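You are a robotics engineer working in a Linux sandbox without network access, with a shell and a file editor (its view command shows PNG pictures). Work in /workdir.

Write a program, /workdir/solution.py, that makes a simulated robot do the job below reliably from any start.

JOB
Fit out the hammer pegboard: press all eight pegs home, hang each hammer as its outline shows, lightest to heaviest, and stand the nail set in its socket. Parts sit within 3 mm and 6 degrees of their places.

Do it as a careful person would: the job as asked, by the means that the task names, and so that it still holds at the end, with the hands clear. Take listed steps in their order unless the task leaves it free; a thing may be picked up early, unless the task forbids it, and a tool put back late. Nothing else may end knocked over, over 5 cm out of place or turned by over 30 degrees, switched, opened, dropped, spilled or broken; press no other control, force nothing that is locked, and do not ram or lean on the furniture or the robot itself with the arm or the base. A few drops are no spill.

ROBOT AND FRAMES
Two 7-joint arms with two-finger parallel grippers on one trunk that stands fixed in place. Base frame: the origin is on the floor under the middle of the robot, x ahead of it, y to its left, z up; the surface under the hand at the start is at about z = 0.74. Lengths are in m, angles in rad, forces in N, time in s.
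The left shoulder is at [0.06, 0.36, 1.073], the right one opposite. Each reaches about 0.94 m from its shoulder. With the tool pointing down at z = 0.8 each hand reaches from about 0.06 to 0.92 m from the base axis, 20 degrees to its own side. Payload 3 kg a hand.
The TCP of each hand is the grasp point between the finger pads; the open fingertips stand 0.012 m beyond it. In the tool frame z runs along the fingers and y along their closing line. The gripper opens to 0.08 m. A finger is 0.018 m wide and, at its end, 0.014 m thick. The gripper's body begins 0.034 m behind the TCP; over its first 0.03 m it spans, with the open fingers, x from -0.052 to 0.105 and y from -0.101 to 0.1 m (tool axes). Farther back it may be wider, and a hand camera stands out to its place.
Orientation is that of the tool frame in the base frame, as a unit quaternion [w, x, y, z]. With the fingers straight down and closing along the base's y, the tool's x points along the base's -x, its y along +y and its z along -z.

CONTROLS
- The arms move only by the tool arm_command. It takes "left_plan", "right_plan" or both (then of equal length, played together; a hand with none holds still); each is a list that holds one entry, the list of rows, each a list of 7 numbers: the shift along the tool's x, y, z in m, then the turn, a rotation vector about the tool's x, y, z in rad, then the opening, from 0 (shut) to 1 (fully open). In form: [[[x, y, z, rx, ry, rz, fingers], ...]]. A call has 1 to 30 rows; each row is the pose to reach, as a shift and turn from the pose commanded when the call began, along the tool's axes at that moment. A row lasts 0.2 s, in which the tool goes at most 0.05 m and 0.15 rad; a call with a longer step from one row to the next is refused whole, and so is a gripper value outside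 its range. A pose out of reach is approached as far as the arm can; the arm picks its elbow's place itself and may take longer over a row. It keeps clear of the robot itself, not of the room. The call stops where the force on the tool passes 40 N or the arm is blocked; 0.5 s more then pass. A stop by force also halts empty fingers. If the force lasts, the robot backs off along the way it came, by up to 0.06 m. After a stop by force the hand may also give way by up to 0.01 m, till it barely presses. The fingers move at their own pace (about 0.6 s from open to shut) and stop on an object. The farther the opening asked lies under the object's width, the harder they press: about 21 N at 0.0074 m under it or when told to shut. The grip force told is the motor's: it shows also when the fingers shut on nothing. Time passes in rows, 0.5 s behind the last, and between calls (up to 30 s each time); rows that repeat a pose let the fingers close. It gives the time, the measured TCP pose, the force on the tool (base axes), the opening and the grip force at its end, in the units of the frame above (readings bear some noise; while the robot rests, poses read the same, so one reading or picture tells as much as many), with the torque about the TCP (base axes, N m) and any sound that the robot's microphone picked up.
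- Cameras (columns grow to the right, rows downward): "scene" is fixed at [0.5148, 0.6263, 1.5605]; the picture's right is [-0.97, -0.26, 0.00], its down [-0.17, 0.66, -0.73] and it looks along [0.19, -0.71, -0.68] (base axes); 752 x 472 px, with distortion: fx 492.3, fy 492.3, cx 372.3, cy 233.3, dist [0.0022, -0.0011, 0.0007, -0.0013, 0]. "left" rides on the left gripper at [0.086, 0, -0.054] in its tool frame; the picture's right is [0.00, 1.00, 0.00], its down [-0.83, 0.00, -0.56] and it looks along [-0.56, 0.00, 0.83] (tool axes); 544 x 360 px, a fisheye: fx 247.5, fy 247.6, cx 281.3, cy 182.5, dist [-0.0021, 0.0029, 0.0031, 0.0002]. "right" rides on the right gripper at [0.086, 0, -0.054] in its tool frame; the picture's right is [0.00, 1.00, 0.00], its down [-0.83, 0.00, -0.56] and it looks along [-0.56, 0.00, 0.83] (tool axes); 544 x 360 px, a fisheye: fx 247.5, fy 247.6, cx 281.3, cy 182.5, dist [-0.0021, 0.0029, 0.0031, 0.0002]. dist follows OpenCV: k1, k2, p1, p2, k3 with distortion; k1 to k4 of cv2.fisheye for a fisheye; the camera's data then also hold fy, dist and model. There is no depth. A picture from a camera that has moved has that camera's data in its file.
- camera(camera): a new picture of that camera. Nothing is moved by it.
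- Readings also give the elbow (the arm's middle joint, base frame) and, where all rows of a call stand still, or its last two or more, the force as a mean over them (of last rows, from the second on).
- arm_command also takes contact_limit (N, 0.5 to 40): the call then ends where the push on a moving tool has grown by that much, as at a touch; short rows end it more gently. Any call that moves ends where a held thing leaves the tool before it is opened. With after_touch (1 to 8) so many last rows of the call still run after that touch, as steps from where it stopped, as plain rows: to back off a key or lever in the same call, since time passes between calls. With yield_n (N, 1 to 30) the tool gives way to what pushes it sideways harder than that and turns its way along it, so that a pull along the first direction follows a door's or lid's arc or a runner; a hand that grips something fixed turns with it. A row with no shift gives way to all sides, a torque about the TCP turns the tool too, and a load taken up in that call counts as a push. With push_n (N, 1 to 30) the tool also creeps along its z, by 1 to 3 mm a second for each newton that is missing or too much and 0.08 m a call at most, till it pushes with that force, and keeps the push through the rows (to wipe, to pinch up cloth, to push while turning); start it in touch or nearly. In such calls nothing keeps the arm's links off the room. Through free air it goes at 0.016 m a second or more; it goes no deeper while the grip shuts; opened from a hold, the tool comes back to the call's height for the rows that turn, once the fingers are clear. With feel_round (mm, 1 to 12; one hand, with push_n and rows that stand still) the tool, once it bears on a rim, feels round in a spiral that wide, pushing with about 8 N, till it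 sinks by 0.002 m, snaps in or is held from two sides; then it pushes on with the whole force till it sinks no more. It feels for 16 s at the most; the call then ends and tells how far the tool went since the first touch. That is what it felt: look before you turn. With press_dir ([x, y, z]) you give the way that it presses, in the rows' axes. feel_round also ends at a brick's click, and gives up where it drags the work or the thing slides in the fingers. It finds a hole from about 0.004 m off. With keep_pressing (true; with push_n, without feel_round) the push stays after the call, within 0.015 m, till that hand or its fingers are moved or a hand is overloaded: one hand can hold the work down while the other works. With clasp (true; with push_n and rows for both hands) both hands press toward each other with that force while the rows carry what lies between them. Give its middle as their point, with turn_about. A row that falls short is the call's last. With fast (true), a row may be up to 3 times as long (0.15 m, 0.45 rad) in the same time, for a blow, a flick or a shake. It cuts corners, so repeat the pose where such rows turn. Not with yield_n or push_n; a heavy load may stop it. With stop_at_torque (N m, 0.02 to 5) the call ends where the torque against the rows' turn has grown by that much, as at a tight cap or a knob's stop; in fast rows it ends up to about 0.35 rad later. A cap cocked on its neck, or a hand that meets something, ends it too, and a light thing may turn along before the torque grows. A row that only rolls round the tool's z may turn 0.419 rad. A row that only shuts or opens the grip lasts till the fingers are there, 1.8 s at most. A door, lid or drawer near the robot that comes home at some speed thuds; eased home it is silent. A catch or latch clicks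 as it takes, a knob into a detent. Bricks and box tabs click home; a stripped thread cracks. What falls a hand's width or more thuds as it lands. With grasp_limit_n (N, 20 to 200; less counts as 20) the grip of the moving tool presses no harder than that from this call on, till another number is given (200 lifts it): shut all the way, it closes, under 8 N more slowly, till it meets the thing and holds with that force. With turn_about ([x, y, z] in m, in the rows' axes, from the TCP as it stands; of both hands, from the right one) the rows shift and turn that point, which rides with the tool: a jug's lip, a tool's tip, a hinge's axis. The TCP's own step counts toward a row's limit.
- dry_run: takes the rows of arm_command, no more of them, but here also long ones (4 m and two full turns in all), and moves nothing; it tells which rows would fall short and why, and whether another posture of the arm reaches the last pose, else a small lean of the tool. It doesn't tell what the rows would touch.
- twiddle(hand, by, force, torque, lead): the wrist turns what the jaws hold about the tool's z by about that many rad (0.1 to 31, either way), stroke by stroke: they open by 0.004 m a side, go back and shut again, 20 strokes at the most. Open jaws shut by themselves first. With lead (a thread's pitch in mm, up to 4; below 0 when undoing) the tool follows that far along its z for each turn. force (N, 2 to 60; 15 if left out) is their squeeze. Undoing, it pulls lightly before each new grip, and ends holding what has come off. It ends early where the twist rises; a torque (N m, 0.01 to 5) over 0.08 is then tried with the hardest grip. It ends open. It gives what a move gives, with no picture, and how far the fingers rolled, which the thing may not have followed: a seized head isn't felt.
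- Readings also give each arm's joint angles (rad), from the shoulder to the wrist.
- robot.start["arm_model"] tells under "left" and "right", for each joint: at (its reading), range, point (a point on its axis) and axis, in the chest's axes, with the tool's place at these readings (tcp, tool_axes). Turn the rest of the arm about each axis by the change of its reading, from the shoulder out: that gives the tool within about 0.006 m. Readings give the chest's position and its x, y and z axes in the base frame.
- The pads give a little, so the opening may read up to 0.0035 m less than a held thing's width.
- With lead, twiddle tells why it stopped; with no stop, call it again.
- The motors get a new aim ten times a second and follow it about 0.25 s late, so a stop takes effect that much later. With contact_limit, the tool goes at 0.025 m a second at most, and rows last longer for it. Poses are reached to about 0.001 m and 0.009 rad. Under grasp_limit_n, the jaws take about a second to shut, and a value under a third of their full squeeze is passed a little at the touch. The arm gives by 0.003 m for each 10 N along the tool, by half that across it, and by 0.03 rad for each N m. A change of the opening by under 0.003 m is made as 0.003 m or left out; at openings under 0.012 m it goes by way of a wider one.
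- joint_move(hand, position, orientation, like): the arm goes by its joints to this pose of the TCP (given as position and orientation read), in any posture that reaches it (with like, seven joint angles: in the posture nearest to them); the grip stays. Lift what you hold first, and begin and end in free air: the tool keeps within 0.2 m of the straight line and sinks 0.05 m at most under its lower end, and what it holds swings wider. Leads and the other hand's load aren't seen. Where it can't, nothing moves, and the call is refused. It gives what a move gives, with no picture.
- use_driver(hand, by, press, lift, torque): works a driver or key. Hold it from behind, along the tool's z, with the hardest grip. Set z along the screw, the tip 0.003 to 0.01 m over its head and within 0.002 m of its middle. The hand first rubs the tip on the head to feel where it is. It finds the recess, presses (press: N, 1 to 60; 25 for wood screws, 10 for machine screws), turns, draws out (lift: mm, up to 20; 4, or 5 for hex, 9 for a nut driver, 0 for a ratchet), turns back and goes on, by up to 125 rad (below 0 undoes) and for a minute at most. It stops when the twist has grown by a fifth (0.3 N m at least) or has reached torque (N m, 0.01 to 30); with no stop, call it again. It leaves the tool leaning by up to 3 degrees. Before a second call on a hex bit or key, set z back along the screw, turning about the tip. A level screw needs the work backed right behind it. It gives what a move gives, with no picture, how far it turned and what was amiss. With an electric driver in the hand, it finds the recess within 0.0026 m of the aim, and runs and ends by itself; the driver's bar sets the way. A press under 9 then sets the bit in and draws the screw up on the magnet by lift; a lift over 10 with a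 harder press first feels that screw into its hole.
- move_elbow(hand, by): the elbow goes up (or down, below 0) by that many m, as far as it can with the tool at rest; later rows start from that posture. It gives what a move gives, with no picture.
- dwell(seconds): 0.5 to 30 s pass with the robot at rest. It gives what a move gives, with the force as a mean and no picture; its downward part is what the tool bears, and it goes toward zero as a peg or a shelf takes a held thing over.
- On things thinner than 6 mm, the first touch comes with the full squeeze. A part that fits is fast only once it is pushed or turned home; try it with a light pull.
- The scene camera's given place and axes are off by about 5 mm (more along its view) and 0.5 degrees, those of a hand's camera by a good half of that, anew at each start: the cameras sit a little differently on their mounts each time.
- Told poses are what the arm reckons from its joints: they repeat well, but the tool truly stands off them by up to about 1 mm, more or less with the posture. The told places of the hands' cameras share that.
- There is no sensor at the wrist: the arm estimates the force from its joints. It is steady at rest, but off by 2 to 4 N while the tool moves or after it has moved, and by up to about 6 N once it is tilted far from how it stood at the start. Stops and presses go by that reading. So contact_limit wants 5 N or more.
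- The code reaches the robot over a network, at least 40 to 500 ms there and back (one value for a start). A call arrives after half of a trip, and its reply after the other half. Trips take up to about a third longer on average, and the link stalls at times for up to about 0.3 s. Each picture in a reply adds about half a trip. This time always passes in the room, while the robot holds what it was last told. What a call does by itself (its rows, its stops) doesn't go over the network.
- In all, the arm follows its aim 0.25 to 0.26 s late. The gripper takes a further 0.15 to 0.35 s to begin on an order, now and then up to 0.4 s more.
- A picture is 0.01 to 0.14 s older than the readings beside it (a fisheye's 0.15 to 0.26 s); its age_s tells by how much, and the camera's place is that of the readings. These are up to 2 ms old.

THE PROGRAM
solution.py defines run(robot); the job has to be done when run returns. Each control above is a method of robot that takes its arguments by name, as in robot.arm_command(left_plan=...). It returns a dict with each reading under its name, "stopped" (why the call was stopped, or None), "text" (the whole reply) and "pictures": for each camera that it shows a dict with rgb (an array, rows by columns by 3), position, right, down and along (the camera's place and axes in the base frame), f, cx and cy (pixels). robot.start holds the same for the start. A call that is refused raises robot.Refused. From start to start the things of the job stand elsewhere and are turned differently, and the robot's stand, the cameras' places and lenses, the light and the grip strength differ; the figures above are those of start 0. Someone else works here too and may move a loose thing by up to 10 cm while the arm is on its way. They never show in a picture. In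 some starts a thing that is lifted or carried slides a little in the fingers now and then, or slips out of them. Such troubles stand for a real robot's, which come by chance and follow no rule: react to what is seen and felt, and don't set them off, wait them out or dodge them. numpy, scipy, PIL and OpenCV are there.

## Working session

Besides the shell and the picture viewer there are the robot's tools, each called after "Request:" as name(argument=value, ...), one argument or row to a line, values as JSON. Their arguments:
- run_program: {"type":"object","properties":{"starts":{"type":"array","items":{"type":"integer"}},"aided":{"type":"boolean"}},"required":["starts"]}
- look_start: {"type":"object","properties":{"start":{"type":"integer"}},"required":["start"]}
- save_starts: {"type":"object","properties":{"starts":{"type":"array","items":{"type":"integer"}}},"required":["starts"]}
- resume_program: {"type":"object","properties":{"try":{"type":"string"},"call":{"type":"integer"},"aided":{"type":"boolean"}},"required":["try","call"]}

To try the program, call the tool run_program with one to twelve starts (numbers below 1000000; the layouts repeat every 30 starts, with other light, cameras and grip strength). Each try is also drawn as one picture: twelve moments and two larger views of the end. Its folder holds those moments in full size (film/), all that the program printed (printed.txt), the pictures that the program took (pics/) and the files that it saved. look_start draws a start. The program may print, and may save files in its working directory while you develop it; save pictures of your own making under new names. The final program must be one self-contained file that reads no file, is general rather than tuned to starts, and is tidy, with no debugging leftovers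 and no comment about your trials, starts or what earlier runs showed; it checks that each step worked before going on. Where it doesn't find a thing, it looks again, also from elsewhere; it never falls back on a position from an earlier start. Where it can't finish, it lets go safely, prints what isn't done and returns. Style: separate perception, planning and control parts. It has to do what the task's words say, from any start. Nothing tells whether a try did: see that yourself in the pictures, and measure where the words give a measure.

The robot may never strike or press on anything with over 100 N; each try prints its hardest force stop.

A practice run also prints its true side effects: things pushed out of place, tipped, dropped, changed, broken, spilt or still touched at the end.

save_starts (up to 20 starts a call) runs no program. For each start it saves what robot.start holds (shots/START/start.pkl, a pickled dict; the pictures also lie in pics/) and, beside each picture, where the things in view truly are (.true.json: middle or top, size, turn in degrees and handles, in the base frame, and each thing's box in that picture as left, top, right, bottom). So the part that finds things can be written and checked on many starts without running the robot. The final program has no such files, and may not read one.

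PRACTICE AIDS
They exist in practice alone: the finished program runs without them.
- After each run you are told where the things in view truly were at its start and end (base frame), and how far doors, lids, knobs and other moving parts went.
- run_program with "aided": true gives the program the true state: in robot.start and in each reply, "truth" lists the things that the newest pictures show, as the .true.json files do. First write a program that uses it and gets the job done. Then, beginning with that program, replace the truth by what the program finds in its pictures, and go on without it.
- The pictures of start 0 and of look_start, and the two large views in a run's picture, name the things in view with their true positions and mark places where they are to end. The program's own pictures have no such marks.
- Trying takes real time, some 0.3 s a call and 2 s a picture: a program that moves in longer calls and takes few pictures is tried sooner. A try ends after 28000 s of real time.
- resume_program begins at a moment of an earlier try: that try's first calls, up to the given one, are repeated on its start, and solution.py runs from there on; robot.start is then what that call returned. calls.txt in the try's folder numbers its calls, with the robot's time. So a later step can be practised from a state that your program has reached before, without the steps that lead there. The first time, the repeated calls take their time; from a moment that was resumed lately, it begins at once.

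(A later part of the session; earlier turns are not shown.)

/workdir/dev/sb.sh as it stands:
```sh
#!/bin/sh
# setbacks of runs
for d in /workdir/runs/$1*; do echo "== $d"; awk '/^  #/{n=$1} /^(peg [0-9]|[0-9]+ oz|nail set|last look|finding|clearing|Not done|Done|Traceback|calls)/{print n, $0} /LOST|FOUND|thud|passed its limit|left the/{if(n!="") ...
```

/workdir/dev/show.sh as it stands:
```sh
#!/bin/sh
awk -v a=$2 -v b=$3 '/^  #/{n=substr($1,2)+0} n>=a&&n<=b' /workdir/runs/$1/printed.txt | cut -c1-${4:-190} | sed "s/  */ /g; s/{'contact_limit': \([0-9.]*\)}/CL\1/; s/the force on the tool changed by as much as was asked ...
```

Request:
run_program(
  starts=[130,212,334,467,588,656],
  aided=true,
)

```text
start 130: the program ran to its end; ended at 936 s after 431 calls; force stops 0; side effects: none; picture: runs/017_start130/film.png
truly, at the start (base frame, m): yellow tack hammer middle [0.724, -0.162, 0.748], turned -92.0 degrees; green curved claw hammer middle [0.705, -0.301, 0.751], turned -86.0 degrees; black straight claw hammer middle [0.693, 0.279, 0.752], turned -94.0 degrees; white cross peen hammer middle [0.666, 0.112, 0.753], turned -81.0 degrees; nail set middle [0.684, -0.384, 0.756], turned -90.0 degrees; hammer peg middle [0.622, 0.009, 0.782], turned -90.0 degrees; hammer peg middle [0.622, -0.039, 0.782], turned -90.0 degrees; hammer peg middle [0.664, 0.009, 0.782], turned -90.0 degrees; hammer peg middle [0.664, -0.039, 0.782], turned -90.0 degrees; hammer peg middle [0.706, 0.009, 0.782], turned -90.0 degrees; hammer peg middle [0.706, -0.039, 0.782], turned -90.0 degrees; hammer peg middle [0.748, 0.009, 0.782], turned -90.0 degrees; hammer peg middle [0.748, -0.039, 0.782], turned -90.0 degrees
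truly, at the end (base frame, m): yellow tack hammer middle [0.856, 0.189, 0.917], turned -90.0 degrees; green curved claw hammer middle [0.855, 0.072, 0.904], turned -91.0 degrees; black straight claw hammer middle [0.854, -0.072, 0.9], turned -90.0 degrees; white cross peen hammer middle [0.851, -0.195, 0.909], turned -89.0 degrees; nail set middle [0.841, -0.258, 0.877], turned -90.0 degrees; hammer peg middle [0.848, 0.164, 1.008], turned 89.0 degrees; hammer peg middle [0.848, 0.206, 1.008], turned -90.0 degrees; hammer peg middle [0.848, 0.095, 1.006], turned 91.0 degrees; hammer peg middle [0.848, 0.048, 1.001], turned 88.0 degrees; hammer peg middle [0.848, -0.044, 1.0], turned 88.0 degrees; hammer peg middle [0.848, -0.093, 1.007], turned 9.0 degrees; hammer peg middle [0.848, -0.215, 0.99], turned -87.0 degrees; hammer peg middle [0.848, -0.169, 0.991], turned -90.0 degrees
ool changed by as much as was asked 
  #412 t=899 arm_c r [ 833.5 -258.4  916.8] F[-1.3, 0.9, -0.9] o35.3   
  #413 t=901 arm_c r [ 763.2 -257.7  916.7] F[0.8, 1.9, -1.5] o35.3   
fit_placed red s=0.83 v=1.00 off [-0.2 -1.   0.1 -0.2  0.3  1.6] err [-1.  -0.4 -1.9] truth [ 841. -258.  877.] yaw -90.0 tilt 0 (0.0s)
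misplacement 0.42 (0.0s)
  #416 t=906 joint r [ 659.8 -318.7  986.9] F[-3.2, -0.2, 0.4] o35.3  dq 0.02  
  #417 t=908 joint r [ 556.2 -379.3 1058.5] F[-3.4, -1.1, -0.7] o35.3  dq 0.04  
  #418 t=911 joint r [ 453.4 -439.5 1129.4] F[-2.0, -0.5, -0.5] o35.3  dq 0.02  
  #419 t=913 joint r [ 349.8 -499.4 1199.8] F[-1.7, 0.8, -2.3] o35.3  dq 0.00  
  #420 t=916 joint l [ 554.7  292.9 1157.9] F[-0.7, 0.1, 0.2] o43.7  dq 0.01  
  #421 t=917 joint l [ 727.2  115.8 1122.6] F[0.2, 0.5, 0.3] o43.7  dq 0.01  
fit_board s=0.99 v=0.18 [869.4 -16.  739.2] yaw -0.02 (0.1s)
fit_placed yellow s=0.99 v=0.72 off [ 1.5  1.5 -0.8  0.1 -0.2  0.5] err [ 1.2 -0.3 -1. ] truth [856. 189. 917.] yaw -90.0 tilt 1 (0.0s)
misplacement 0.71 (0.0s)
fit_board s=0.99 v=0.18 [869.4 -16.  739.2] yaw -0.02 (0.1s)
fit_placed green s=0.96 v=0.74 off [ 2.4 -0.5 -1.   0.3 -0.5 -0.3] err [ 1.3 -1.1 -0.6] truth [855.  72. 904.] yaw -91.0 tilt 1 (0.0s)
misplacement 0.66 (0.0s)
  #424 t=923 joint l [ 538.9  307.  1161.7] F[-0.5, 0.3, 2.0] o43.7  dq 0.00  
  #425 t=925 joint l [ 350.1  499.3 1200.4] F[-0.3, -0.3, 0.4] o43.7  dq 0.01  
  #426 t=928 joint r [ 554.2 -308.1 1158. ] F[1.2, -1.3, -1.6] o35.3  dq 0.02  
  #427 t=930 joint r [ 727.1 -145.5 1123.5] F[-0.1, -0.1, -1.2] o35.3  dq 0.01  
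fit_board s=0.99 v=0.21 [869.6 -16.1 736. ] yaw -0.10 (0.1s)
fit_placed black s=0.94 v=0.79 off [-0.4  0.7  0.8 -0.8 -0.7 -0.2] err [-1.3 -0.2 -2.1] truth [854. -72. 900.] yaw -90.0 tilt 1 (0.0s)
misplacement 0.50 (0.0s)
fit_board s=0.99 v=0.20 [869.7 -16.1 736. ] yaw -0.10 (0.2s)
fit_placed white s=0.93 v=0.79 off [ 1.2 -0.6  0.1  0.2 -0.8  0. ] err [ 0.3 -0.7 -2.6] truth [ 851. -195.  909.] yaw -89.0 tilt 2 (0.1s)
misplacement 0.50 (0.0s)
fit_board s=0.99 v=0.20 [869.6 -16.1 736. ] yaw -0.10 (0.1s)
fit_placed red s=0.93 v=1.00 off [ 0.  -0.3  0.6 -0.3  0.1 -0.7] err [-1.7 -1.9 -3.1] truth [ 841. -258.  877.] yaw -90.0 tilt 0 (0.0s)
misplacement 0.29 (0.0s)
  #430 t=934 joint r [ 538.  -324.1 1161.6] F[-0.7, 0.4, -2.4] o35.3  dq 0.01  
  #431 t=936 joint r [ 349.3 -501.1 1200.1] F[1.6, -0.9, -1.2] o35.3  dq 0.00  
Done: the pegs, the hammers and the nail set are home.
calls 431 t 936.1 cpu 68.256539969

start 212: the program ran to its end; ended at 855 s after 436 calls; force stops 0; side effects: none; picture: runs/017_start212/film.png
truly, at the start (base frame, m): yellow tack hammer middle [0.679, -0.157, 0.748], turned -93.0 degrees; green curved claw hammer middle [0.727, -0.294, 0.751], turned -87.0 degrees; black straight claw hammer middle [0.682, 0.272, 0.752], turned -79.0 degrees; white cross peen hammer middle [0.704, 0.111, 0.753], turned -86.0 degrees; nail set middle [0.684, -0.384, 0.756], turned -90.0 degrees; hammer peg middle [0.622, 0.009, 0.782], turned -90.0 degrees; hammer peg middle [0.622, -0.039, 0.782], turned -90.0 degrees; hammer peg middle [0.664, 0.009, 0.782], turned -90.0 degrees; hammer peg middle [0.664, -0.039, 0.782], turned -90.0 degrees; hammer peg middle [0.706, 0.009, 0.782], turned -90.0 degrees; hammer peg middle [0.706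, -0.039, 0.782], turned -90.0 degrees; hammer peg middle [0.748, 0.009, 0.782], turned -90.0 degrees; hammer peg middle [0.748, -0.039, 0.782], turned -90.0 degrees
truly, at the end (base frame, m): yellow tack hammer middle [0.856, 0.188, 0.917], turned -90.0 degrees; green curved claw hammer middle [0.853, 0.071, 0.905], turned -90.0 degrees; black straight claw hammer middle [0.852, -0.072, 0.9], turned -89.0 degrees; white cross peen hammer middle [0.851, -0.194, 0.909], turned -90.0 degrees; nail set middle [0.839, -0.259, 0.877], turned -90.0 degrees; hammer peg middle [0.848, 0.164, 1.008], turned 89.0 degrees; hammer peg middle [0.848, 0.206, 1.008], turned -90.0 degrees; hammer peg middle [0.848, 0.095, 1.006], turned 90.0 degrees; hammer peg middle [0.848, 0.048, 1.001], turned 89.0 degrees; hammer peg middle [0.848, -0.044, 1.0], turned 88.0 degrees; hammer peg middle [0.848, -0.092, 1.007], turned -84.0 degrees; hammer peg middle [0.848, -0.215, 0.991], turned -88.0 degrees; hammer peg middle [0.848, -0.169, 0.991], turned -90.0 degrees
. 900.] yaw -89.0 tilt 1 (0.1s)
misplacement 0.58 (0.0s)
fit_board s=0.97 v=0.20 [871.4 -15.6 738.3] yaw -0.16 (0.2s)
fit_placed white s=0.95 v=0.79 off [ 0.6 -0.4  0.2  0.3 -0.9 -0.8] err [ 0.8 -1.2 -0.8] truth [ 851. -194.  909.] yaw -90.0 tilt 1 (0.1s)
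misplacement 0.42 (0.0s)
fit_board s=0.97 v=0.20 [871.4 -15.5 738.3] yaw -0.16 (0.2s)
fit_placed red s=0.92 v=1.00 off [-0.8 -1.6 -1.   0.2 -0.7 -0.3] err [ 1.2 -1.4 -3.1] truth [ 839. -259.  877.] yaw -90.0 tilt 2 (0.0s)
misplacement 0.67 (0.0s)
  #423 t=831 joint r [ 538.9 -323.3 1162.1] F[0.1, 0.6, -1.1] o35.2  dq 0.01  
  #424 t=833 joint r [ 350.8 -499.6 1200.4] F[0.0, -0.1, -0.7] o35.2  dq 0.00  
  #425 t=835 joint l [ 555.   289.3 1158. ] F[1.0, 0.4, -1.4] o43.5  dq 0.01  
  #426 t=838 joint l [ 728.4  114.8 1122.9] F[-0.4, 1.4, 0.0] o43.5  dq 0.02  
fit_board s=0.98 v=0.20 [871.1 -15.7 740.3] yaw 0.26 (0.1s)
fit_placed yellow s=0.97 v=0.71 off [ 3.5  1.3 -2.1 -0.2  0.   0.6] err [ 3.2  0.2 -1.2] truth [856. 188. 917.] yaw -90.0 tilt 1 (0.0s)
misplacement 1.01 (0.0s)
fit_board s=0.99 v=0.20 [871.  -15.7 740.3] yaw 0.26 (0.1s)
fit_placed green s=0.98 v=0.71 off [ 3.  -0.7 -1.6 -0.   0.5 -1.1] err [ 2.7 -0.8 -1.1] truth [853.  71. 905.] yaw -90.0 tilt 0 (0.0s)
misplacement 0.76 (0.0s)
  #429 t=842 joint l [ 538.8  306.9 1161.1] F[-0.3, 1.4, -0.9] o43.5  dq 0.01  
  #430 t=844 joint l [ 350.1  499.7 1198.9] F[-1.5, -0.4, -1.2] o43.5  dq 0.00  
  #431 t=846 joint r [ 556.3 -307.  1158.3] F[0.0, 0.1, -0.2] o35.2  dq 0.02  
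  #432 t=848 joint r [ 727.9 -146.  1124.2] F[-0.8, 0.3, -1.4] o35.2  dq 0.03  
fit_board s=0.96 v=0.20 [871.8 -15.6 738.4] yaw -0.17 (0.2s)
fit_placed black s=0.94 v=0.80 off [-0.9  0.7  0.5 -1.  -0.4  0. ] err [ 0.8 -0.3 -0.2] truth [852. -72. 900.] yaw -89.0 tilt 1 (0.1s)
misplacement 0.54 (0.0s)
fit_board s=0.96 v=0.20 [871.8 -15.6 738.4] yaw -0.16 (0.2s)
fit_placed white s=0.96 v=0.79 off [ 1.1 -0.7 -0.2  0.4 -0.8 -0.9] err [ 1.4 -1.1 -1. ] truth [ 851. -194.  909.] yaw -90.0 tilt 1 (0.1s)
misplacement 0.48 (0.0s)
fit_board s=0.96 v=0.20 [871.8 -15.5 738.4] yaw -0.16 (0.2s)
fit_placed red s=0.95 v=1.00 off [-0.8 -1.6 -1.  -0.1 -0.6  0.1] err [ 1.4 -1.7 -3. ] truth [ 839. -259.  877.] yaw -90.0 tilt 2 (0.0s)
misplacement 0.69 (0.0s)
  #435 t=853 joint r [ 539.2 -322.9 1161.3] F[-0.3, -0.2, -0.3] o35.2  dq 0.01  
  #436 t=855 joint r [ 349.9 -500.  1199.9] F[-1.5, -1.2, -0.2] o35.2  dq 0.00  
Done: the pegs, the hammers and the nail set are home.
calls 436 t 854.9 cpu 61.747059994

start 334: the program ran to its end; ended at 849 s after 433 calls; force stops 0; side effects: none; picture: runs/017_start334/film.png
truly, at the start (base frame, m): yellow tack hammer middle [0.662, -0.077, 0.748], turned -100.0 degrees; green curved claw hammer middle [0.703, -0.244, 0.751], turned -86.0 degrees; black straight claw hammer middle [0.679, 0.333, 0.752], turned -91.0 degrees; white cross peen hammer middle [0.744, 0.167, 0.753], turned -100.0 degrees; nail set middle [0.684, -0.334, 0.756], turned -90.0 degrees; hammer peg middle [0.622, 0.059, 0.782], turned -90.0 degrees; hammer peg middle [0.622, 0.011, 0.782], turned -90.0 degrees; hammer peg middle [0.664, 0.059, 0.782], turned -90.0 degrees; hammer peg middle [0.664, 0.011, 0.782], turned -90.0 degrees; hammer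 peg middle [0.706, 0.059, 0.782], turned -90.0 degrees; hammer peg middle [0.706, 0.011, 0.782], turned -90.0 degrees; hammer peg middle [0.748, 0.059, 0.782], turned -90.0 degrees; hammer peg middle [0.748, 0.011, 0.782], turned -90.0 degrees
truly, at the end (base frame, m): yellow tack hammer middle [0.858, 0.236, 0.917], turned -90.0 degrees; green curved claw hammer middle [0.855, 0.121, 0.904], turned -91.0 degrees; black straight claw hammer middle [0.853, -0.021, 0.9], turned -89.0 degrees; white cross peen hammer middle [0.851, -0.144, 0.909], turned -90.0 degrees; nail set middle [0.84, -0.208, 0.877], turned -90.0 degrees; hammer peg middle [0.848, -0.165, 0.991], turned -90.0 degrees; hammer peg middle [0.848, -0.119, 0.991], turned 93.0 degrees; hammer peg middle [0.848, 0.007, 1.0], turned 93.0 degrees; hammer peg middle [0.848, -0.043, 1.007], turned 90.0 degrees; hammer peg middle [0.848, 0.145, 1.005], turned 89.0 degrees; hammer peg middle [0.848, 0.099, 1.001], turned 91.0 degrees; hammer peg middle [0.848, 0.256, 1.008], turned -143.0 degrees; hammer peg middle [0.848, 0.214, 1.008], turned 90.0 degrees
e tool changed by as much as was asked 
  #414 t=816 arm_c r [ 834.3 -208.3  920. ] F[-1.9, -0.5, -1.9] o35.3   
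  #415 t=818 arm_c r [ 764.8 -208.3  919.9] F[0.1, -0.7, -2.3] o35.3   
fit_placed red s=0.85 v=1.00 off [-0.4 -0.9  0.6  0.1 -0.   0.4] err [ 0.6 -0.5 -0.6] truth [ 840. -208.  877.] yaw -90.0 tilt 1 (0.0s)
misplacement 0.38 (0.0s)
  #418 t=822 joint r [ 660.5 -281.5  989.7] F[-2.4, 0.4, -0.8] o35.3  dq 0.02  
  #419 t=824 joint r [ 557.2 -353.8 1059.3] F[-2.5, -1.8, -0.8] o35.3  dq 0.06  
  #420 t=826 joint r [ 453.6 -427.2 1129.8] F[-1.4, -1.1, 0.9] o35.3  dq 0.01  
  #421 t=827 joint r [ 349.4 -500.3 1200.3] F[0.9, -1.6, 0.9] o35.3  dq 0.01  
  #422 t=830 joint l [ 555.1  319.3 1159.3] F[0.6, 0.7, -1.2] o42.2  dq 0.03  
  #423 t=832 joint l [ 728.2  166.  1124.1] F[1.0, 0.9, -2.6] o42.2  dq 0.01  
fit_board s=0.95 v=0.18 [872.8  36.1 738.5] yaw 0.20 (0.1s)
fit_placed yellow s=0.93 v=0.71 off [ 1.2 -0.6  0.6 -0.4  0.6 -0. ] err [-0.6  1.8 -0.4] truth [858. 236. 917.] yaw -90.0 tilt 1 (0.0s)
misplacement 0.47 (0.0s)
fit_board s=0.96 v=0.18 [872.8  36.1 738.5] yaw 0.20 (0.2s)
fit_placed green s=0.95 v=0.70 off [ 1.6 -1.2 -1.2  0.5 -0.  -0.2] err [ 1.9  1.7 -1.6] truth [855. 121. 904.] yaw -91.0 tilt 1 (0.1s)
misplacement 0.61 (0.0s)
  #426 t=837 joint l [ 538.9  332.8 1162.3] F[2.1, 2.3, -0.6] o42.2  dq 0.01  
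  #427 t=838 joint l [ 350.1  499.7 1199.4] F[1.6, 0.0, -0.7] o42.2  dq 0.00  
  #428 t=841 joint r [ 555.1 -279.6 1158.5] F[-2.7, -1.0, -0.3] o35.3  dq 0.01  
  #429 t=842 joint r [ 729.6  -94.5 1123.3] F[-0.9, -0.8, -0.6] o35.3  dq 0.03  
fit_board s=0.98 v=0.20 [869.3  34.3 737.6] yaw -0.13 (0.1s)
fit_placed black s=0.97 v=0.80 off [-0.4  0.9  0.3 -0.7 -0.7  0.1] err [-0.8 -0.3 -1.1] truth [853. -21. 900.] yaw -89.0 tilt 1 (0.0s)
misplacement 0.31 (0.0s)
fit_board s=0.99 v=0.20 [869.3  34.3 737.6] yaw -0.13 (0.1s)
fit_placed white s=0.96 v=0.80 off [ 0.3  0.6  0.6 -0.  -0.8 -0.5] err [-1.1 -0.6 -0.8] truth [ 851. -144.  909.] yaw -90.0 tilt 1 (0.0s)
misplacement 0.43 (0.0s)
fit_board s=0.99 v=0.20 [869.3  34.3 737.6] yaw -0.13 (0.1s)
fit_placed red s=0.90 v=1.00 off [-0.1 -0.5 -0.1 -0.1  0.1 -0.6] err [-1.4 -1.6 -2.4] truth [ 840. -208.  877.] yaw -90.0 tilt 1 (0.0s)
misplacement 0.23 (0.0s)
  #432 t=846 joint r [ 539.9 -297.8 1161.8] F[0.5, -0.5, 1.0] o35.3  dq 0.02  
  #433 t=848 joint r [ 349.9 -500.4 1200.2] F[1.6, -1.1, -0.8] o35.3  dq 0.01  
Done: the pegs, the hammers and the nail set are home.
calls 433 t 848.3 cpu 60.93064264

start 467: the program ran to its end; ended at 914 s after 492 calls; force stops 0; side effects: none; picture: runs/017_start467/film.png
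truly, at the start (base frame, m): yellow tack hammer middle [0.717, -0.15, 0.748], turned -90.0 degrees; green curved claw hammer middle [0.745, -0.279, 0.751], turned -100.0 degrees; black straight claw hammer middle [0.736, 0.26, 0.752], turned -90.0 degrees; white cross peen hammer middle [0.746, 0.123, 0.753], turned -82.0 degrees; nail set middle [0.734, -0.384, 0.756], turned -90.0 degrees; hammer peg middle [0.672, 0.009, 0.782], turned -90.0 degrees; hammer peg middle [0.672, -0.039, 0.782], turned -90.0 degrees; hammer peg middle [0.714, 0.009, 0.782], turned -90.0 degrees; hammer peg middle [0.714, -0.039, 0.782], turned -90.0 degrees; hammer peg middle [0.756, 0.009, 0.782], turned -90.0 degrees; hammer peg middle [0.756, -0.039, 0.782], turned -90.0 degrees; hammer peg middle [0.798, 0.009, 0.782], turned -90.0 degrees; hammer peg middle [0.798, -0.039, 0.782], turned -90.0 degrees
truly, at the end (base frame, m): yellow tack hammer middle [0.906, 0.189, 0.917], turned -90.0 degrees; green curved claw hammer middle [0.905, 0.071, 0.904], turned -91.0 degrees; black straight claw hammer middle [0.904, -0.071, 0.9], turned -89.0 degrees; white cross peen hammer middle [0.901, -0.195, 0.909], turned -90.0 degrees; nail set middle [0.89, -0.258, 0.877], turned -89.0 degrees; hammer peg middle [0.898, 0.164, 1.008], turned 90.0 degrees; hammer peg middle [0.898, 0.206, 1.008], turned -90.0 degrees; hammer peg middle [0.898, 0.095, 1.005], turned 90.0 degrees; hammer peg middle [0.898, 0.049, 1.001], turned 88.0 degrees; hammer peg middle [0.898, -0.092, 1.007], turned 91.0 degrees; hammer peg middle [0.898, -0.043, 1.0], turned 89.0 degrees; hammer peg middle [0.898, -0.215, 0.99], turned 8.0 degrees; hammer peg middle [0.898, -0.169, 0.991], turned -84.0 degrees
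F[-2.8, 0.8, 6.0] o10.6 {'contact_limit': 9.0}  
  #473 t=880 arm_c r [ 885.8 -258.   917.8] F[-0.4, 1.9, -1.4] o35.5   
  #474 t=883 arm_c r [ 816.2 -257.5  913.1] F[-1.4, 1.8, -1.3] o35.5   
fit_placed red s=0.81 v=1.00 off [-0.4 -0.5  1.4 -0.1 -0.2  0.5] err [ 1.   0.3 -0.1] truth [ 890. -258.  877.] yaw -89.0 tilt 1 (0.0s)
misplacement 0.52 (0.0s)
  #477 t=886 joint r [ 699.  -318.3  985.2] F[0.4, 2.1, -2.3] o35.5  dq 0.01  
  #478 t=888 joint r [ 582.8 -378.8 1056.5] F[1.3, 1.9, -2.4] o35.5  dq 0.02  
  #479 t=890 joint r [ 466.4 -437.8 1128.1] F[0.9, 0.7, -0.8] o35.5  dq 0.01  
  #480 t=892 joint r [ 349.4 -499.3 1199.7] F[2.1, 1.5, -0.7] o35.5  dq 0.01  
  #481 t=895 joint l [ 580.2  291.5 1159.5] F[0.9, -0.5, 0.3] o42.2  dq 0.03  
  #482 t=897 joint l [ 774.7  115.5 1124.8] F[0.3, -1.7, 2.0] o42.2  dq 0.01  
fit_board s=0.98 v=0.19 [921.1 -15.9 739.4] yaw 0.02 (0.2s)
fit_placed yellow s=1.00 v=0.70 off [ 1.9  1.8 -0.9 -0.   0.2  0.7] err [ 2.1 -0.  -1.1] truth [906. 189. 917.] yaw -90.0 tilt 0 (0.0s)
misplacement 0.75 (0.0s)
fit_board s=0.98 v=0.19 [921.1 -15.9 739.4] yaw 0.02 (0.1s)
fit_placed green s=0.98 v=0.72 off [ 1.7 -0.5 -1.   0.2 -0.4 -1. ] err [ 1.8 -0.1 -0.5] truth [905.  71. 904.] yaw -91.0 tilt 1 (0.0s)
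misplacement 0.55 (0.0s)
  #485 t=901 joint l [ 562.6  307.4 1162.2] F[-0.2, -1.7, -0.2] o42.2  dq 0.03  
  #486 t=903 joint l [ 349.9  499.8 1200. ] F[-0.1, -1.0, -0.8] o42.2  dq 0.01  
  #487 t=906 joint r [ 579.6 -307.5 1158.2] F[-0.7, 0.5, 0.0] o35.5  dq 0.03  
  #488 t=908 joint r [ 775.1 -145.2 1122.6] F[0.6, 1.2, -1.0] o35.5  dq 0.01  
fit_board s=0.99 v=0.21 [918.7 -13.9 738.7] yaw 0.01 (0.1s)
fit_placed black s=0.99 v=0.78 off [ 0.8  0.7 -0.  -0.3 -0.3  0.4] err [-1.9  1.9 -0.3] truth [904. -71. 900.] yaw -89.0 tilt 1 (0.0s)
misplacement 0.28 (0.0s)
fit_board s=0.99 v=0.21 [918.6 -13.9 738.7] yaw 0.01 (0.1s)
fit_placed white s=0.88 v=0.80 off [ 1.4 -1.2 -0.8  0.3 -0.8 -1.4] err [-0.3  0.7 -1.2] truth [ 901. -195.  909.] yaw -90.0 tilt 2 (0.0s)
misplacement 0.62 (0.0s)
fit_board s=0.99 v=0.20 [918.7 -13.9 738.7] yaw 0.00 (0.1s)
fit_placed red s=0.93 v=1.00 off [-0.1 -0.4  0.2 -0.1 -0.2 -0.7] err [-1.1  0.1 -1.3] truth [ 890. -258.  877.] yaw -89.0 tilt 1 (0.0s)
misplacement 0.19 (0.0s)
  #491 t=912 joint r [ 561.9 -324.1 1162.6] F[0.4, 0.1, -0.3] o35.5  dq 0.04  
  #492 t=914 joint r [ 350.  -499.9 1199.9] F[1.9, 0.3, 1.1] o35.5  dq 0.01  
Done: the pegs, the hammers and the nail set are home.
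calls 492 t 914.0 cpu 69.370152563

start 588: the program ran to its end; ended at 1017 s after 551 calls; force stops 0; side effects: none; picture: runs/017_start588/film.png
truly, at the start (base frame, m): yellow tack hammer middle [0.716, -0.043, 0.748], turned -90.0 degrees; green curved claw hammer middle [0.76, -0.173, 0.751], turned -91.0 degrees; black straight claw hammer middle [0.732, 0.399, 0.752], turned -90.0 degrees; white cross peen hammer middle [0.711, 0.197, 0.753], turned -98.0 degrees; nail set middle [0.734, -0.284, 0.756], turned -90.0 degrees; hammer peg middle [0.672, 0.109, 0.782], turned -90.0 degrees; hammer peg middle [0.672, 0.061, 0.782], turned -90.0 degrees; hammer peg middle [0.714, 0.109, 0.782], turned -90.0 degrees; hammer peg middle [0.714, 0.061, 0.782], turned -90.0 degrees; hammer peg middle [0.756, 0.109, 0.782], turned -90.0 degrees; hammer peg middle [0.756, 0.061, 0.782], turned -90.0 degrees; hammer peg middle [0.798, 0.109, 0.782], turned -90.0 degrees; hammer peg middle [0.798, 0.061, 0.782], turned -90.0 degrees
truly, at the end (base frame, m): yellow tack hammer middle [0.905, 0.289, 0.917], turned -90.0 degrees; green curved claw hammer middle [0.903, 0.171, 0.904], turned -90.0 degrees; black straight claw hammer middle [0.904, 0.029, 0.9], turned -90.0 degrees; white cross peen hammer middle [0.901, -0.094, 0.909], turned -89.0 degrees; nail set middle [0.889, -0.16, 0.877], turned -89.0 degrees; hammer peg middle [0.898, -0.069, 0.991], turned -170.0 degrees; hammer peg middle [0.898, -0.115, 0.991], turned 91.0 degrees; hammer peg middle [0.898, 0.056, 1.0], turned 88.0 degrees; hammer peg middle [0.898, 0.007, 1.007], turned 95.0 degrees; hammer peg middle [0.898, 0.148, 1.001], turned 90.0 degrees; hammer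 peg middle [0.898, 0.195, 1.006], turned -89.0 degrees; hammer peg middle [0.898, 0.306, 1.008], turned -91.0 degrees; hammer peg middle [0.898, 0.264, 1.008], turned 92.0 degrees
89.0 tilt 2 (0.1s)
misplacement 0.70 (0.0s)
fit_board s=0.96 v=0.19 [919.5  86.9 737.7] yaw 0.18 (0.2s)
fit_placed red s=0.77 v=1.00 off [-1.2 -2.3  0.5 -0.  -0.2  0.3] err [ 0.6  0.4 -2.9] truth [ 889. -160.  877.] yaw -89.0 tilt 3 (0.0s)
misplacement 0.88 (0.0s)
  #535 t=990 joint r [ 635.1 -196.  1148.6] F[-0.4, -0.8, 2.1] o35.4  dq 0.04  
  #536 t=991 joint r [ 492.1 -347.7 1174.3] F[0.0, -1.9, 1.1] o35.4  dq 0.02  
  #537 t=993 joint r [ 349.5 -499.5 1199.5] F[0.1, -0.8, 1.9] o35.4  dq 0.01  
  #538 t=995 joint l [ 564.   358.3 1161.8] F[-2.1, 1.3, -0.3] o42.9  dq 0.03  
  #539 t=997 joint l [ 776.4  215.8 1123.3] F[-1.8, -0.1, -1.2] o42.9  dq 0.03  
fit_board s=0.99 v=0.18 [918.5  86.5 737.8] yaw 0.19 (0.3s)
fit_placed yellow s=0.99 v=0.68 off [ 1.5  1.3 -1.3  0.   0.4  0.9] err [-0.5  0.9 -1.8] truth [905. 289. 917.] yaw -90.0 tilt 0 (0.1s)
misplacement 0.66 (0.0s)
fit_board s=0.99 v=0.18 [918.5  86.5 737.8] yaw 0.19 (0.2s)
fit_placed green s=0.98 v=0.71 off [ 0.9 -0.1 -1.1 -0.1  0.1  0.3] err [-0.6  1.  -1.7] truth [903. 171. 904.] yaw -90.0 tilt 1 (0.1s)
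misplacement 0.41 (0.0s)
  #542 t=1001 joint l [ 544.7  370.2 1164.7] F[-0.9, -1.5, -0.7] o42.9  dq 0.03  
  #543 t=1003 joint l [ 350.6  500.  1200.5] F[-0.8, -0.6, 0.1] o42.9  dq 0.00  
  #544 t=1005 joint r [ 511.1 -327.  1170.4] F[0.4, -2.7, 1.7] o35.4  dq 0.02  
  #545 t=1007 joint r [ 653.2 -177.9 1144.6] F[0.6, 0.3, 1.5] o35.4  dq 0.02  
  #546 t=1009 joint r [ 777.3  -45.5 1122.6] F[1.3, -0.4, 1.3] o35.4  dq 0.02  
fit_board s=0.96 v=0.20 [919.9  86.9 737.9] yaw 0.21 (0.2s)
fit_placed black s=0.92 v=0.80 off [ 0.2  1.4  0.5 -0.7 -0.9 -1. ] err [ 0.1  1.6 -0.8] truth [904.  29. 900.] yaw -90.0 tilt 1 (0.1s)
misplacement 0.50 (0.0s)
fit_board s=0.96 v=0.20 [919.9  86.8 737.9] yaw 0.20 (0.2s)
fit_placed white s=0.95 v=0.79 off [ 0.6  0.4  0.8  0.1 -0.8 -0.7] err [ 0.8  1.  -1.2] truth [901. -94. 909.] yaw -89.0 tilt 2 (0.0s)
misplacement 0.49 (0.0s)
fit_board s=0.96 v=0.19 [919.9  86.8 737.9] yaw 0.21 (0.2s)
fit_placed red s=0.62 v=1.00 off [-1.  -2.   0.6 -0.1 -0.1  0.3] err [ 1.   0.7 -2.6] truth [ 889. -160.  877.] yaw -89.0 tilt 3 (0.1s)
misplacement 0.77 (0.0s)
  #549 t=1013 joint r [ 634.9 -195.9 1148.7] F[0.3, -0.4, 0.9] o35.4  dq 0.04  
  #550 t=1015 joint r [ 492.6 -348.2 1173.6] F[-0.5, -1.1, 0.9] o35.4  dq 0.02  
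  #551 t=1017 joint r [ 350.8 -499.2 1200.1] F[-0.6, -0.4, 1.6] o35.4  dq 0.01  
Done: the pegs, the hammers and the nail set are home.
calls 551 t 1017.0 cpu 86.78026005

start 656: the program ran to its end; ended at 865 s after 480 calls; force stops 0; side effects: none; picture: runs/017_start656/film.png
truly, at the start (base frame, m): yellow tack hammer middle [0.688, -0.207, 0.748], turned -97.0 degrees; green curved claw hammer middle [0.693, -0.335, 0.751], turned -90.0 degrees; black straight claw hammer middle [0.72, 0.23, 0.752], turned -94.0 degrees; white cross peen hammer middle [0.743, 0.059, 0.753], turned -98.0 degrees; nail set middle [0.684, -0.434, 0.756], turned -90.0 degrees; hammer peg middle [0.622, -0.041, 0.782], turned -90.0 degrees; hammer peg middle [0.622, -0.089, 0.782], turned -90.0 degrees; hammer peg middle [0.664, -0.041, 0.782], turned -90.0 degrees; hammer peg middle [0.664, -0.089, 0.782], turned -90.0 degrees; hammer peg middle [0.706, -0.041, 0.782], turned -90.0 degrees; hammer peg middle [0.706, -0.089, 0.782], turned -90.0 degrees; hammer peg middle [0.748, -0.041, 0.782], turned -90.0 degrees; hammer peg middle [0.748, -0.089, 0.782], turned -90.0 degrees
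truly, at the end (base frame, m): yellow tack hammer middle [0.855, 0.138, 0.917], turned -89.0 degrees; green curved claw hammer middle [0.855, 0.022, 0.904], turned -90.0 degrees; black straight claw hammer middle [0.854, -0.12, 0.9], turned -90.0 degrees; white cross peen hammer middle [0.851, -0.244, 0.909], turned -90.0 degrees; nail set middle [0.839, -0.308, 0.877], turned -90.0 degrees; hammer peg middle [0.848, 0.156, 1.007], turned 90.0 degrees; hammer peg middle [0.848, 0.114, 1.008], turned 11.0 degrees; hammer peg middle [0.848, 0.045, 1.006], turned 90.0 degrees; hammer peg middle [0.848, -0.002, 1.001], turned 88.0 degrees; hammer peg middle [0.848, -0.094, 1.0], turned 84.0 degrees; hammer peg middle [0.848, -0.142, 1.007], turned 91.0 degrees; hammer peg middle [0.848, -0.265, 0.991], turned -88.0 degrees; hammer peg middle [0.848, -0.219, 0.991], turned -90.0 degrees
20.  900.] yaw -90.0 tilt 1 (0.0s)
misplacement 0.34 (0.0s)
fit_board s=0.98 v=0.20 [870.4 -65.5 738.1] yaw -0.10 (0.1s)
fit_placed white s=0.97 v=0.79 off [ 0.6  0.1  0.5  0.2 -0.5 -0.4] err [-0.8 -0.2 -0.1] truth [ 851. -244.  909.] yaw -90.0 tilt 1 (0.1s)
misplacement 0.36 (0.0s)
fit_board s=0.98 v=0.20 [870.4 -65.5 738.1] yaw -0.10 (0.2s)
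fit_placed red s=0.93 v=1.00 off [-0.7 -1.4 -1.9  0.1 -0.7 -0.2] err [ 0.6 -1.9 -3.3] truth [ 839. -308.  877.] yaw -90.0 tilt 2 (0.0s)
misplacement 0.82 (0.0s)
  #467 t=842 joint r [ 538.5 -347.4 1162.4] F[1.6, 1.5, 0.1] o35.3  dq 0.01  
  #468 t=844 joint r [ 350.7 -499.8 1199.5] F[0.3, 1.3, -0.6] o35.3  dq 0.00  
  #469 t=847 joint l [ 553.9  264.7 1158.3] F[1.2, 1.2, -2.2] o42.6  dq 0.04  
  #470 t=849 joint l [ 726.2   65.5 1123. ] F[-0.3, 1.0, -1.3] o42.6  dq 0.06  
fit_board s=0.98 v=0.18 [869.9 -66.1 737.5] yaw 0.16 (0.1s)
fit_placed yellow s=0.99 v=0.69 off [ 2.6  2.1 -1.7 -0.1  0.3  2.1] err [ 2.3  0.7 -3.5] truth [855. 138. 917.] yaw -89.0 tilt 1 (0.0s)
misplacement 1.01 (0.0s)
fit_board s=0.98 v=0.18 [869.9 -66.1 737.6] yaw 0.16 (0.1s)
fit_placed green s=0.98 v=0.72 off [ 1.4 -0.5 -0.6  0.5 -0.4 -0.5] err [ 0.6 -1.1 -1.8] truth [855.  22. 904.] yaw -90.0 tilt 1 (0.1s)
misplacement 0.46 (0.0s)
  #473 t=853 joint l [ 538.6  282.1 1161.4] F[-1.2, 0.0, -1.6] o42.6  dq 0.01  
  #474 t=855 joint l [ 350.2  499.2 1200.4] F[1.8, -0.5, -1.3] o42.6  dq 0.01  
  #475 t=858 joint r [ 554.1 -335.1 1158.5] F[2.8, -0.1, -1.9] o35.3  dq 0.02  
  #476 t=859 joint r [ 725.8 -195.1 1123.1] F[0.5, -0.2, 0.4] o35.3  dq 0.07  
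fit_board s=0.99 v=0.19 [869.9 -65.3 737.9] yaw -0.04 (0.1s)
fit_placed black s=0.99 v=0.81 off [-0.1  0.7  0.6 -0.2 -0.7 -0.3] err [-1.3  0.2 -0.4] truth [ 854. -120.  900.] yaw -90.0 tilt 1 (0.0s)
misplacement 0.31 (0.0s)
fit_board s=0.99 v=0.19 [869.9 -65.3 737.9] yaw -0.04 (0.1s)
fit_placed white s=0.98 v=0.79 off [ 1.2  0.   0.2  0.2 -0.4 -1. ] err [-0.6  0.  -0.5] truth [ 851. -244.  909.] yaw -90.0 tilt 1 (0.0s)
misplacement 0.38 (0.0s)
fit_board s=0.99 v=0.19 [869.9 -65.3 737.9] yaw -0.04 (0.1s)
fit_placed red s=0.93 v=1.00 off [-0.7 -1.4 -1.7  0.1 -0.7 -0.1] err [ 0.4 -1.6 -3.3] truth [ 839. -308.  877.] yaw -90.0 tilt 2 (0.0s)
misplacement 0.76 (0.0s)
  #479 t=863 joint r [ 538.6 -347.  1161.6] F[0.1, -0.4, 0.0] o35.3  dq 0.00  
  #480 t=865 joint r [ 350.3 -499.4 1199.9] F[1.5, 1.4, -0.8] o35.3  dq 0.00  
Done: the pegs, the hammers and the nail set are home.
calls 480 t 864.8 cpu 64.795940153
```

```bash
cd /workdir; dev/sb.sh 017 | cut -c1-170
```

```text
== /workdir/runs/017_start130
  1 #431 Done: the pegs, the hammers and the nail set are home.
  1 #431 calls 431 t 936.1 cpu 68.256539969
== /workdir/runs/017_start212
  1 #168 peg 6 from the left: it doesn't sit right
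  1 #321 12 oz straight claw hammer: no grasp takes it home
  1 #406 nail set: it doesn't sit right
  1 #436 Done: the pegs, the hammers and the nail set are home.
  1 #436 calls 436 t 854.9 cpu 61.747059994
== /workdir/runs/017_start334
  1 #433 Done: the pegs, the hammers and the nail set are home.
  1 #433 calls 433 t 848.3 cpu 60.93064264
== /workdir/runs/017_start467
  1 #429 16 oz cross peen hammer: it doesn't sit right
  1 #492 Done: the pegs, the hammers and the nail set are home.
  1 #492 calls 492 t 914.0 cpu 69.370152563
== /workdir/runs/017_start588
  1 #88 peg 6 from the left: it doesn't sit right
  3 #100 peg 6 from the left: it still isn't home
  1 #406 16 oz cross peen hammer: things lie otherwise than they did
  5 #412 16 oz cross peen hammer: no grasp takes it home
  1 #517 nail set: it doesn't sit right
  1 #551 Done: the pegs, the hammers and the nail set are home.
  1 #551 calls 551 t 1017.0 cpu 86.78026005
== /workdir/runs/017_start656
  1 #304 8 oz curved claw hammer: it doesn't sit right
  1 #450 nail set: it doesn't sit right
  1 #480 Done: the pegs, the hammers and the nail set are home.
  1 #480 calls 480 t 864.8 cpu 64.795940153
```

```bash
cd /workdir; dev/show.sh 017_start588 78 138 170 | grep -v "joint\|^seen\|^gap" | head -70; dev/show.sh 017_start212 160 180 170 | grep -v "joint\|^seen\|^gap"
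```

```text
 #79 t=151 arm_c r [ 864. 7.7 1008.3] F[2.9, 3.3, -1.2] o9.3 
fit_held walnut s=0.95 v=0.86 moved [ 2. -0.1 -2. -0. 0.6 -0. ] err [ 0.7 1.2 -0.1] truth [ 873. 8. 1009.] yaw 89.0 tilt 90 (0.0s)
fit_board s=0.84 v=0.40 [919.3 86.8 740.3] yaw 0.25 (0.1s)
 #82 t=153 arm_c r [ 871. 7.2 1006.5] F[3.5, 3.4, -0.7] o9.3 
 #83 t=154 arm_c r [ 875.8 7.2 1006.4] F[2.0, 2.1, -1.1] o9.3 CL9.0 TOUCH 
 #84 t=171 arm_c r [ 885.2 5.2 1006.6] F[-3.6, 14.3, -0.1] o9.3 {'push_n': 12, 'feel_round': 4} 
 #85 t=175 arm_c r [ 889.4 5.7 1006.1] F[-25.3, 6.2, -0.5] o9.3 {'push_n': 28} ['heard: snap']
 #86 t=177 arm_c r [ 889.2 5.7 1006.1] F[1.4, 2.8, -1.2] o26.1 
 #87 t=180 arm_c r [ 822.4 -2.9 1007.2] F[3.0, 2.9, -2.0] o26.1 
 #88 t=181 arm_c r [ 811.3 5.5 1006.1] F[2.1, 4.1, -2.0] o26.1 
fit_board s=0.92 v=0.49 [918.8 86.2 739.7] yaw 0.01 (0.1s)
fit_placed walnut s=0.82 v=1.00 off [ 2.1 -1.2 -1.2 1. 0.9 -0. ] err [3.1 1.6 0.6] truth [ 897. 6. 1008.] yaw 88.0 tilt 88 (0.0s)
misplacement 0.92 (0.0s)
peg 6 from the left: it doesn't sit right
best_choice right cost 0.18 (0.2s)
 #91 t=184 arm_c r [ 811.2 5.7 1006.4] F[3.0, 3.6, -1.6] o0.0 
 #93 t=187 arm_c r [ 834.1 7.7 1007.1] F[2.1, 2.8, -1.2] o0.0 
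 #94 t=191 arm_c r [ 848.7 8.2 1007.5] F[0.0, 3.8, -2.0] o0.0 CL9.0 
 #95 t=194 arm_c r [ 850.2 12.8 1005.1] F[-27.0, 2.5, -1.8] o0.0 {'push_n': 28} 
 #96 t=201 arm_c r [ 850.1 10.5 1007.2] F[-30.2, 5.2, -4.4] o0.0 {'push_n': 30} 
 #97 t=202 arm_c r [ 847.6 -0.7 1010.8] F[1.9, 3.4, -1.0] o0.0 
 #98 t=203 arm_c r [ 833.6 8.6 1007.4] F[1.7, 3.2, 0.1] o0.0 
 #99 t=205 arm_c r [ 779.1 7.7 1007.4] F[2.1, 3.7, -1.6] o0.0 
 #100 t=207 arm_c r [ 779.1 7.8 1007.3] F[2.0, 3.7, -1.7] o51.9 
fit_board s=0.93 v=0.52 [919.1 85.8 739.2] yaw 0.05 (0.1s)
fit_placed walnut s=1.00 v=1.00 off [ 1.8 -1.1 -2. 1.1 0.7 0. ] err [2.8 2. 0. ] truth [ 898. 6. 1008.] yaw 89.0 tilt 89 (0.0s)
misplacement 0.98 (0.0s)
peg 6 from the left: it still isn't home
best_choice right cost 0.16 (0.2s)
 #103 t=211 arm_c r [ 779.1 7.8 1007.3] F[1.9, 3.7, -1.7] o0.0 
 #105 t=213 arm_c r [ 833.2 8.2 1007.4] F[1.5, 2.6, -1.7] o0.0 
 #106 t=217 arm_c r [ 849.1 8.6 1007.3] F[-0.4, 4.1, -0.8] o0.0 CL9.0 
 #107 t=220 arm_c r [ 850.1 12.7 1005. ] F[-26.2, 2.2, -0.5] o0.0 {'push_n': 28} 
 #108 t=227 arm_c r [ 850.1 10.4 1006.8] F[-29.0, 4.7, -2.2] o0.0 {'push_n': 30} 
 #109 t=228 arm_c r [ 847.6 0.1 1011.3] F[2.2, 2.8, -1.7] o0.0 
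 #110 t=230 arm_c r [ 834. 8. 1007.6] F[1.4, 3.9, -1.5] o0.0 
 #111 t=231 arm_c r [ 780.1 8. 1007. ] F[3.0, 4.3, -2.2] o0.0 
 #112 t=233 arm_c r [ 780.1 8. 1007.3] F[2.9, 4.2, -1.9] o52.2 
fit_board s=0.94 v=0.51 [918.8 86. 739.3] yaw 0.02 (0.1s)
fit_placed walnut s=0.97 v=1.00 off [ 1.8 -1.1 -1.9 1.1 0.7 -0. ] err [2.5 1.9 0.2] truth [ 898. 6. 1008.] yaw 89.0 tilt 89 (0.0s)
misplacement 0.96 (0.0s)
peg 6 from the left: it still isn't home
best_choice right cost 0.16 (0.2s)
 #115 t=237 arm_c r [ 780.1 8. 1007.4] F[3.0, 4.1, -2.0] o0.0 
 #117 t=239 arm_c r [ 833.3 8.1 1007.8] F[2.6, 2.8, -0.5] o0.0 
 #118 t=243 arm_c r [ 849.1 8.4 1007.6] F[-0.9, 4.1, -2.3] o0.0 CL9.0 
 #119 t=247 arm_c r [ 850.3 12.4 1005.4] F[-27.1, 2.4, -1.0] o0.0 {'push_n': 28} 
 #120 t=253 arm_c r [ 850.2 10. 1007.4] F[-28.4, 5.0, -2.6] o0.0 {'push_n': 30} 
 #121 t=254 arm_c r [ 847.2 0.3 1010.4] F[2.3, 2.6, -1.3] o0.0 
 #122 t=255 arm_c r [ 832.8 7.9 1007.8] F[3.7, 2.6, -1.8] o0.0 
 #123 t=257 arm_c r [ 778.8 8.3 1007.4] F[1.2, 3.6, -0.6] o0.0 
 #124 t=259 arm_c r [ 779.9 8.5 1007.6] F[1.0, 3.6, -0.8] o51.6 
fit_board s=0.94 v=0.52 [919.1 86. 739.3] yaw 0.02 (0.2s)
fit_placed walnut s=0.96 v=1.00 off [ 1.7 -1.1 -2.2 1.1 0.7 0. ] err [ 3.1 1.8 -0. ] truth [ 898. 6. 1008.] yaw 90.0 tilt 89 (0.0s)
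misplacement 0.99 (0.0s)
peg 6 from the left: it still isn't home
best_choice right cost 0.16 (0.2s)
 #127 t=263 arm_c r [ 779.9 8.5 1007.6] F[1.2, 3.5, -0.7] o0.0 
 #129 t=265 arm_c r [ 833.6 8.1 1007.7] F[2.6, 3.7, -0.8] o0.0 
 #130 t=269 arm_c r [ 848.9 8.8 1007.5] F[1.2, 4.0, -1.1] o0.0 CL9.0 
 #131 t=272 arm_c r [ 850. 12.9 1005.3] F[-27.7, 0.2, -0.6] o0.0 {'push_n': 28} 
 #132 t=279 arm_c r [ 850.2 10.5 1007.2] F[-31.2, 2.9, -2.1] o0.0 {'push_n': 30} 
 #133 t=280 arm_c r [ 848.3 0.4 1009.8] F[2.8, 3.4, -0.1] o0.0 
 #134 t=281 arm_c r [ 834. 7.2 1009. ] F[3.0, 2.7, -1.1] o0.0 
 #135 t=283 arm_c r [ 779.6 7.3 1008.1] F[3.2, 3.0, -0.9] o0.0 
 #136 t=285 arm_c r [ 779.1 7.7 1008.1] F[3.0, 3.3, -1.1] o51.6 
fit_board s=0.93 v=0.52 [919. 86. 739.3] yaw 0.05 (0.2s)
fit_placed walnut s=0.99 v=1.00 off [ 1.6 -1. -2.4 1.1 0.6 -0. ] err [ 3. 2. -0.1] truth [ 898. 6. 1008.] yaw 91.0 tilt 89 (0.0s)
misplacement 1.02 (0.0s)
plan_fetch left walnut cost 0.48 (1.1s)
 #160 t=311 arm_c l [ 827.7 -93.9 1007.6] F[-3.5, 2.8, 1.3] o9.1 CL9.0 TOUCH 
 #161 t=329 arm_c l [ 837.3 -95. 1007.8] F[-9.1, 10.8, -2.4] o9.1 {'push_n': 12, 'feel_round': 4} 
 #162 t=332 arm_c l [ 838. -96.3 1007.4] F[-27.9, 16.7, -0.2] o9.1 {'push_n': 28} 
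 #163 t=339 arm_c l [ 839.3 -96.5 1007.5] F[-29.5, 14.1, -1.2] o9.1 {'push_n': 30} 
fit_held walnut s=0.68 v=0.78 moved [ 0.3 -0. 2.1 0. -1.9 0. ] err [-0.5 -2.8 0.5] truth [ 846. -94. 1007.] yaw -78.0 tilt 91 (2.0s)
 #166 t=346 arm_c l [ 839.8 -95.8 1007.3] F[-3.5, 3.7, -1.5] o26.0 
 #167 t=348 arm_c l [ 772.4 -97.4 1008.2] F[-0.1, 3.2, -0.3] o26.0 
 #168 t=349 arm_c l [ 763.1 -97.1 1007.1] F[-1.4, 1.0, -0.6] o26.0 
fit_board s=0.93 v=0.23 [870.5 -15.6 740.3] yaw -0.31 (0.2s)
fit_placed walnut s=0.99 v=1.00 off [-0.5 -0.3 3.9 0.9 -0.5 0. ] err [-1.1 -0.6 0.3] truth [ 846. -93. 1007.] yaw -80.0 tilt 91 (0.0s)
misplacement 1.31 (0.0s)
peg 6 from the left: it doesn't sit right
best_choice left cost 0.12 (0.3s)
 #171 t=353 arm_c l [ 763.3 -96.9 1007.1] F[-1.4, 0.9, -0.6] o0.0 
 #173 t=356 arm_c l [ 784.3 -93.2 1007.6] F[-1.2, 1.5, -0.7] o0.0 
 #174 t=359 arm_c l [ 797.1 -93.1 1007.4] F[-2.6, 2.0, -1.2] o0.0 CL9.0 TOUCH 
 #175 t=363 arm_c l [ 797.9 -94.9 1006.1] F[-29.6, 11.0, 0.3] o0.0 {'push_n': 28} 
 #176 t=370 arm_c l [ 799.5 -95.1 1007.6] F[-30.0, 6.5, -0.6] o0.0 {'push_n': 30} ['heard: snap']
 #177 t=371 arm_c l [ 797. -88.1 1009.3] F[-2.1, 2.8, -0.9] o0.0 
 #178 t=372 arm_c l [ 784.7 -92.9 1006.5] F[-1.8, 1.9, -0.7] o0.0 
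 #179 t=374 arm_c l [ 731. -93.1 1007.5] F[-1.4, 1.3, -0.5] o0.0 
 #180 t=376 arm_c l [ 731.1 -93. 1007.4] F[-1.7, 1.1, -0.6] o52.1 
fit_board s=0.94 v=0.24 [870.7 -15.7 740.3] yaw -0.34 (0.2s)
fit_placed walnut s=1.00 v=1.00 off [ 0.1 0.1 -1. -0.3 0. 0. ] err [ 2. -1.9 0.6] truth [ 848. -92. 1007.] yaw -91.0 tilt 90 (0.0s)
misplacement 0.35 (0.0s)
plan_fetch right walnut cost 1.49 (0.9s)
```

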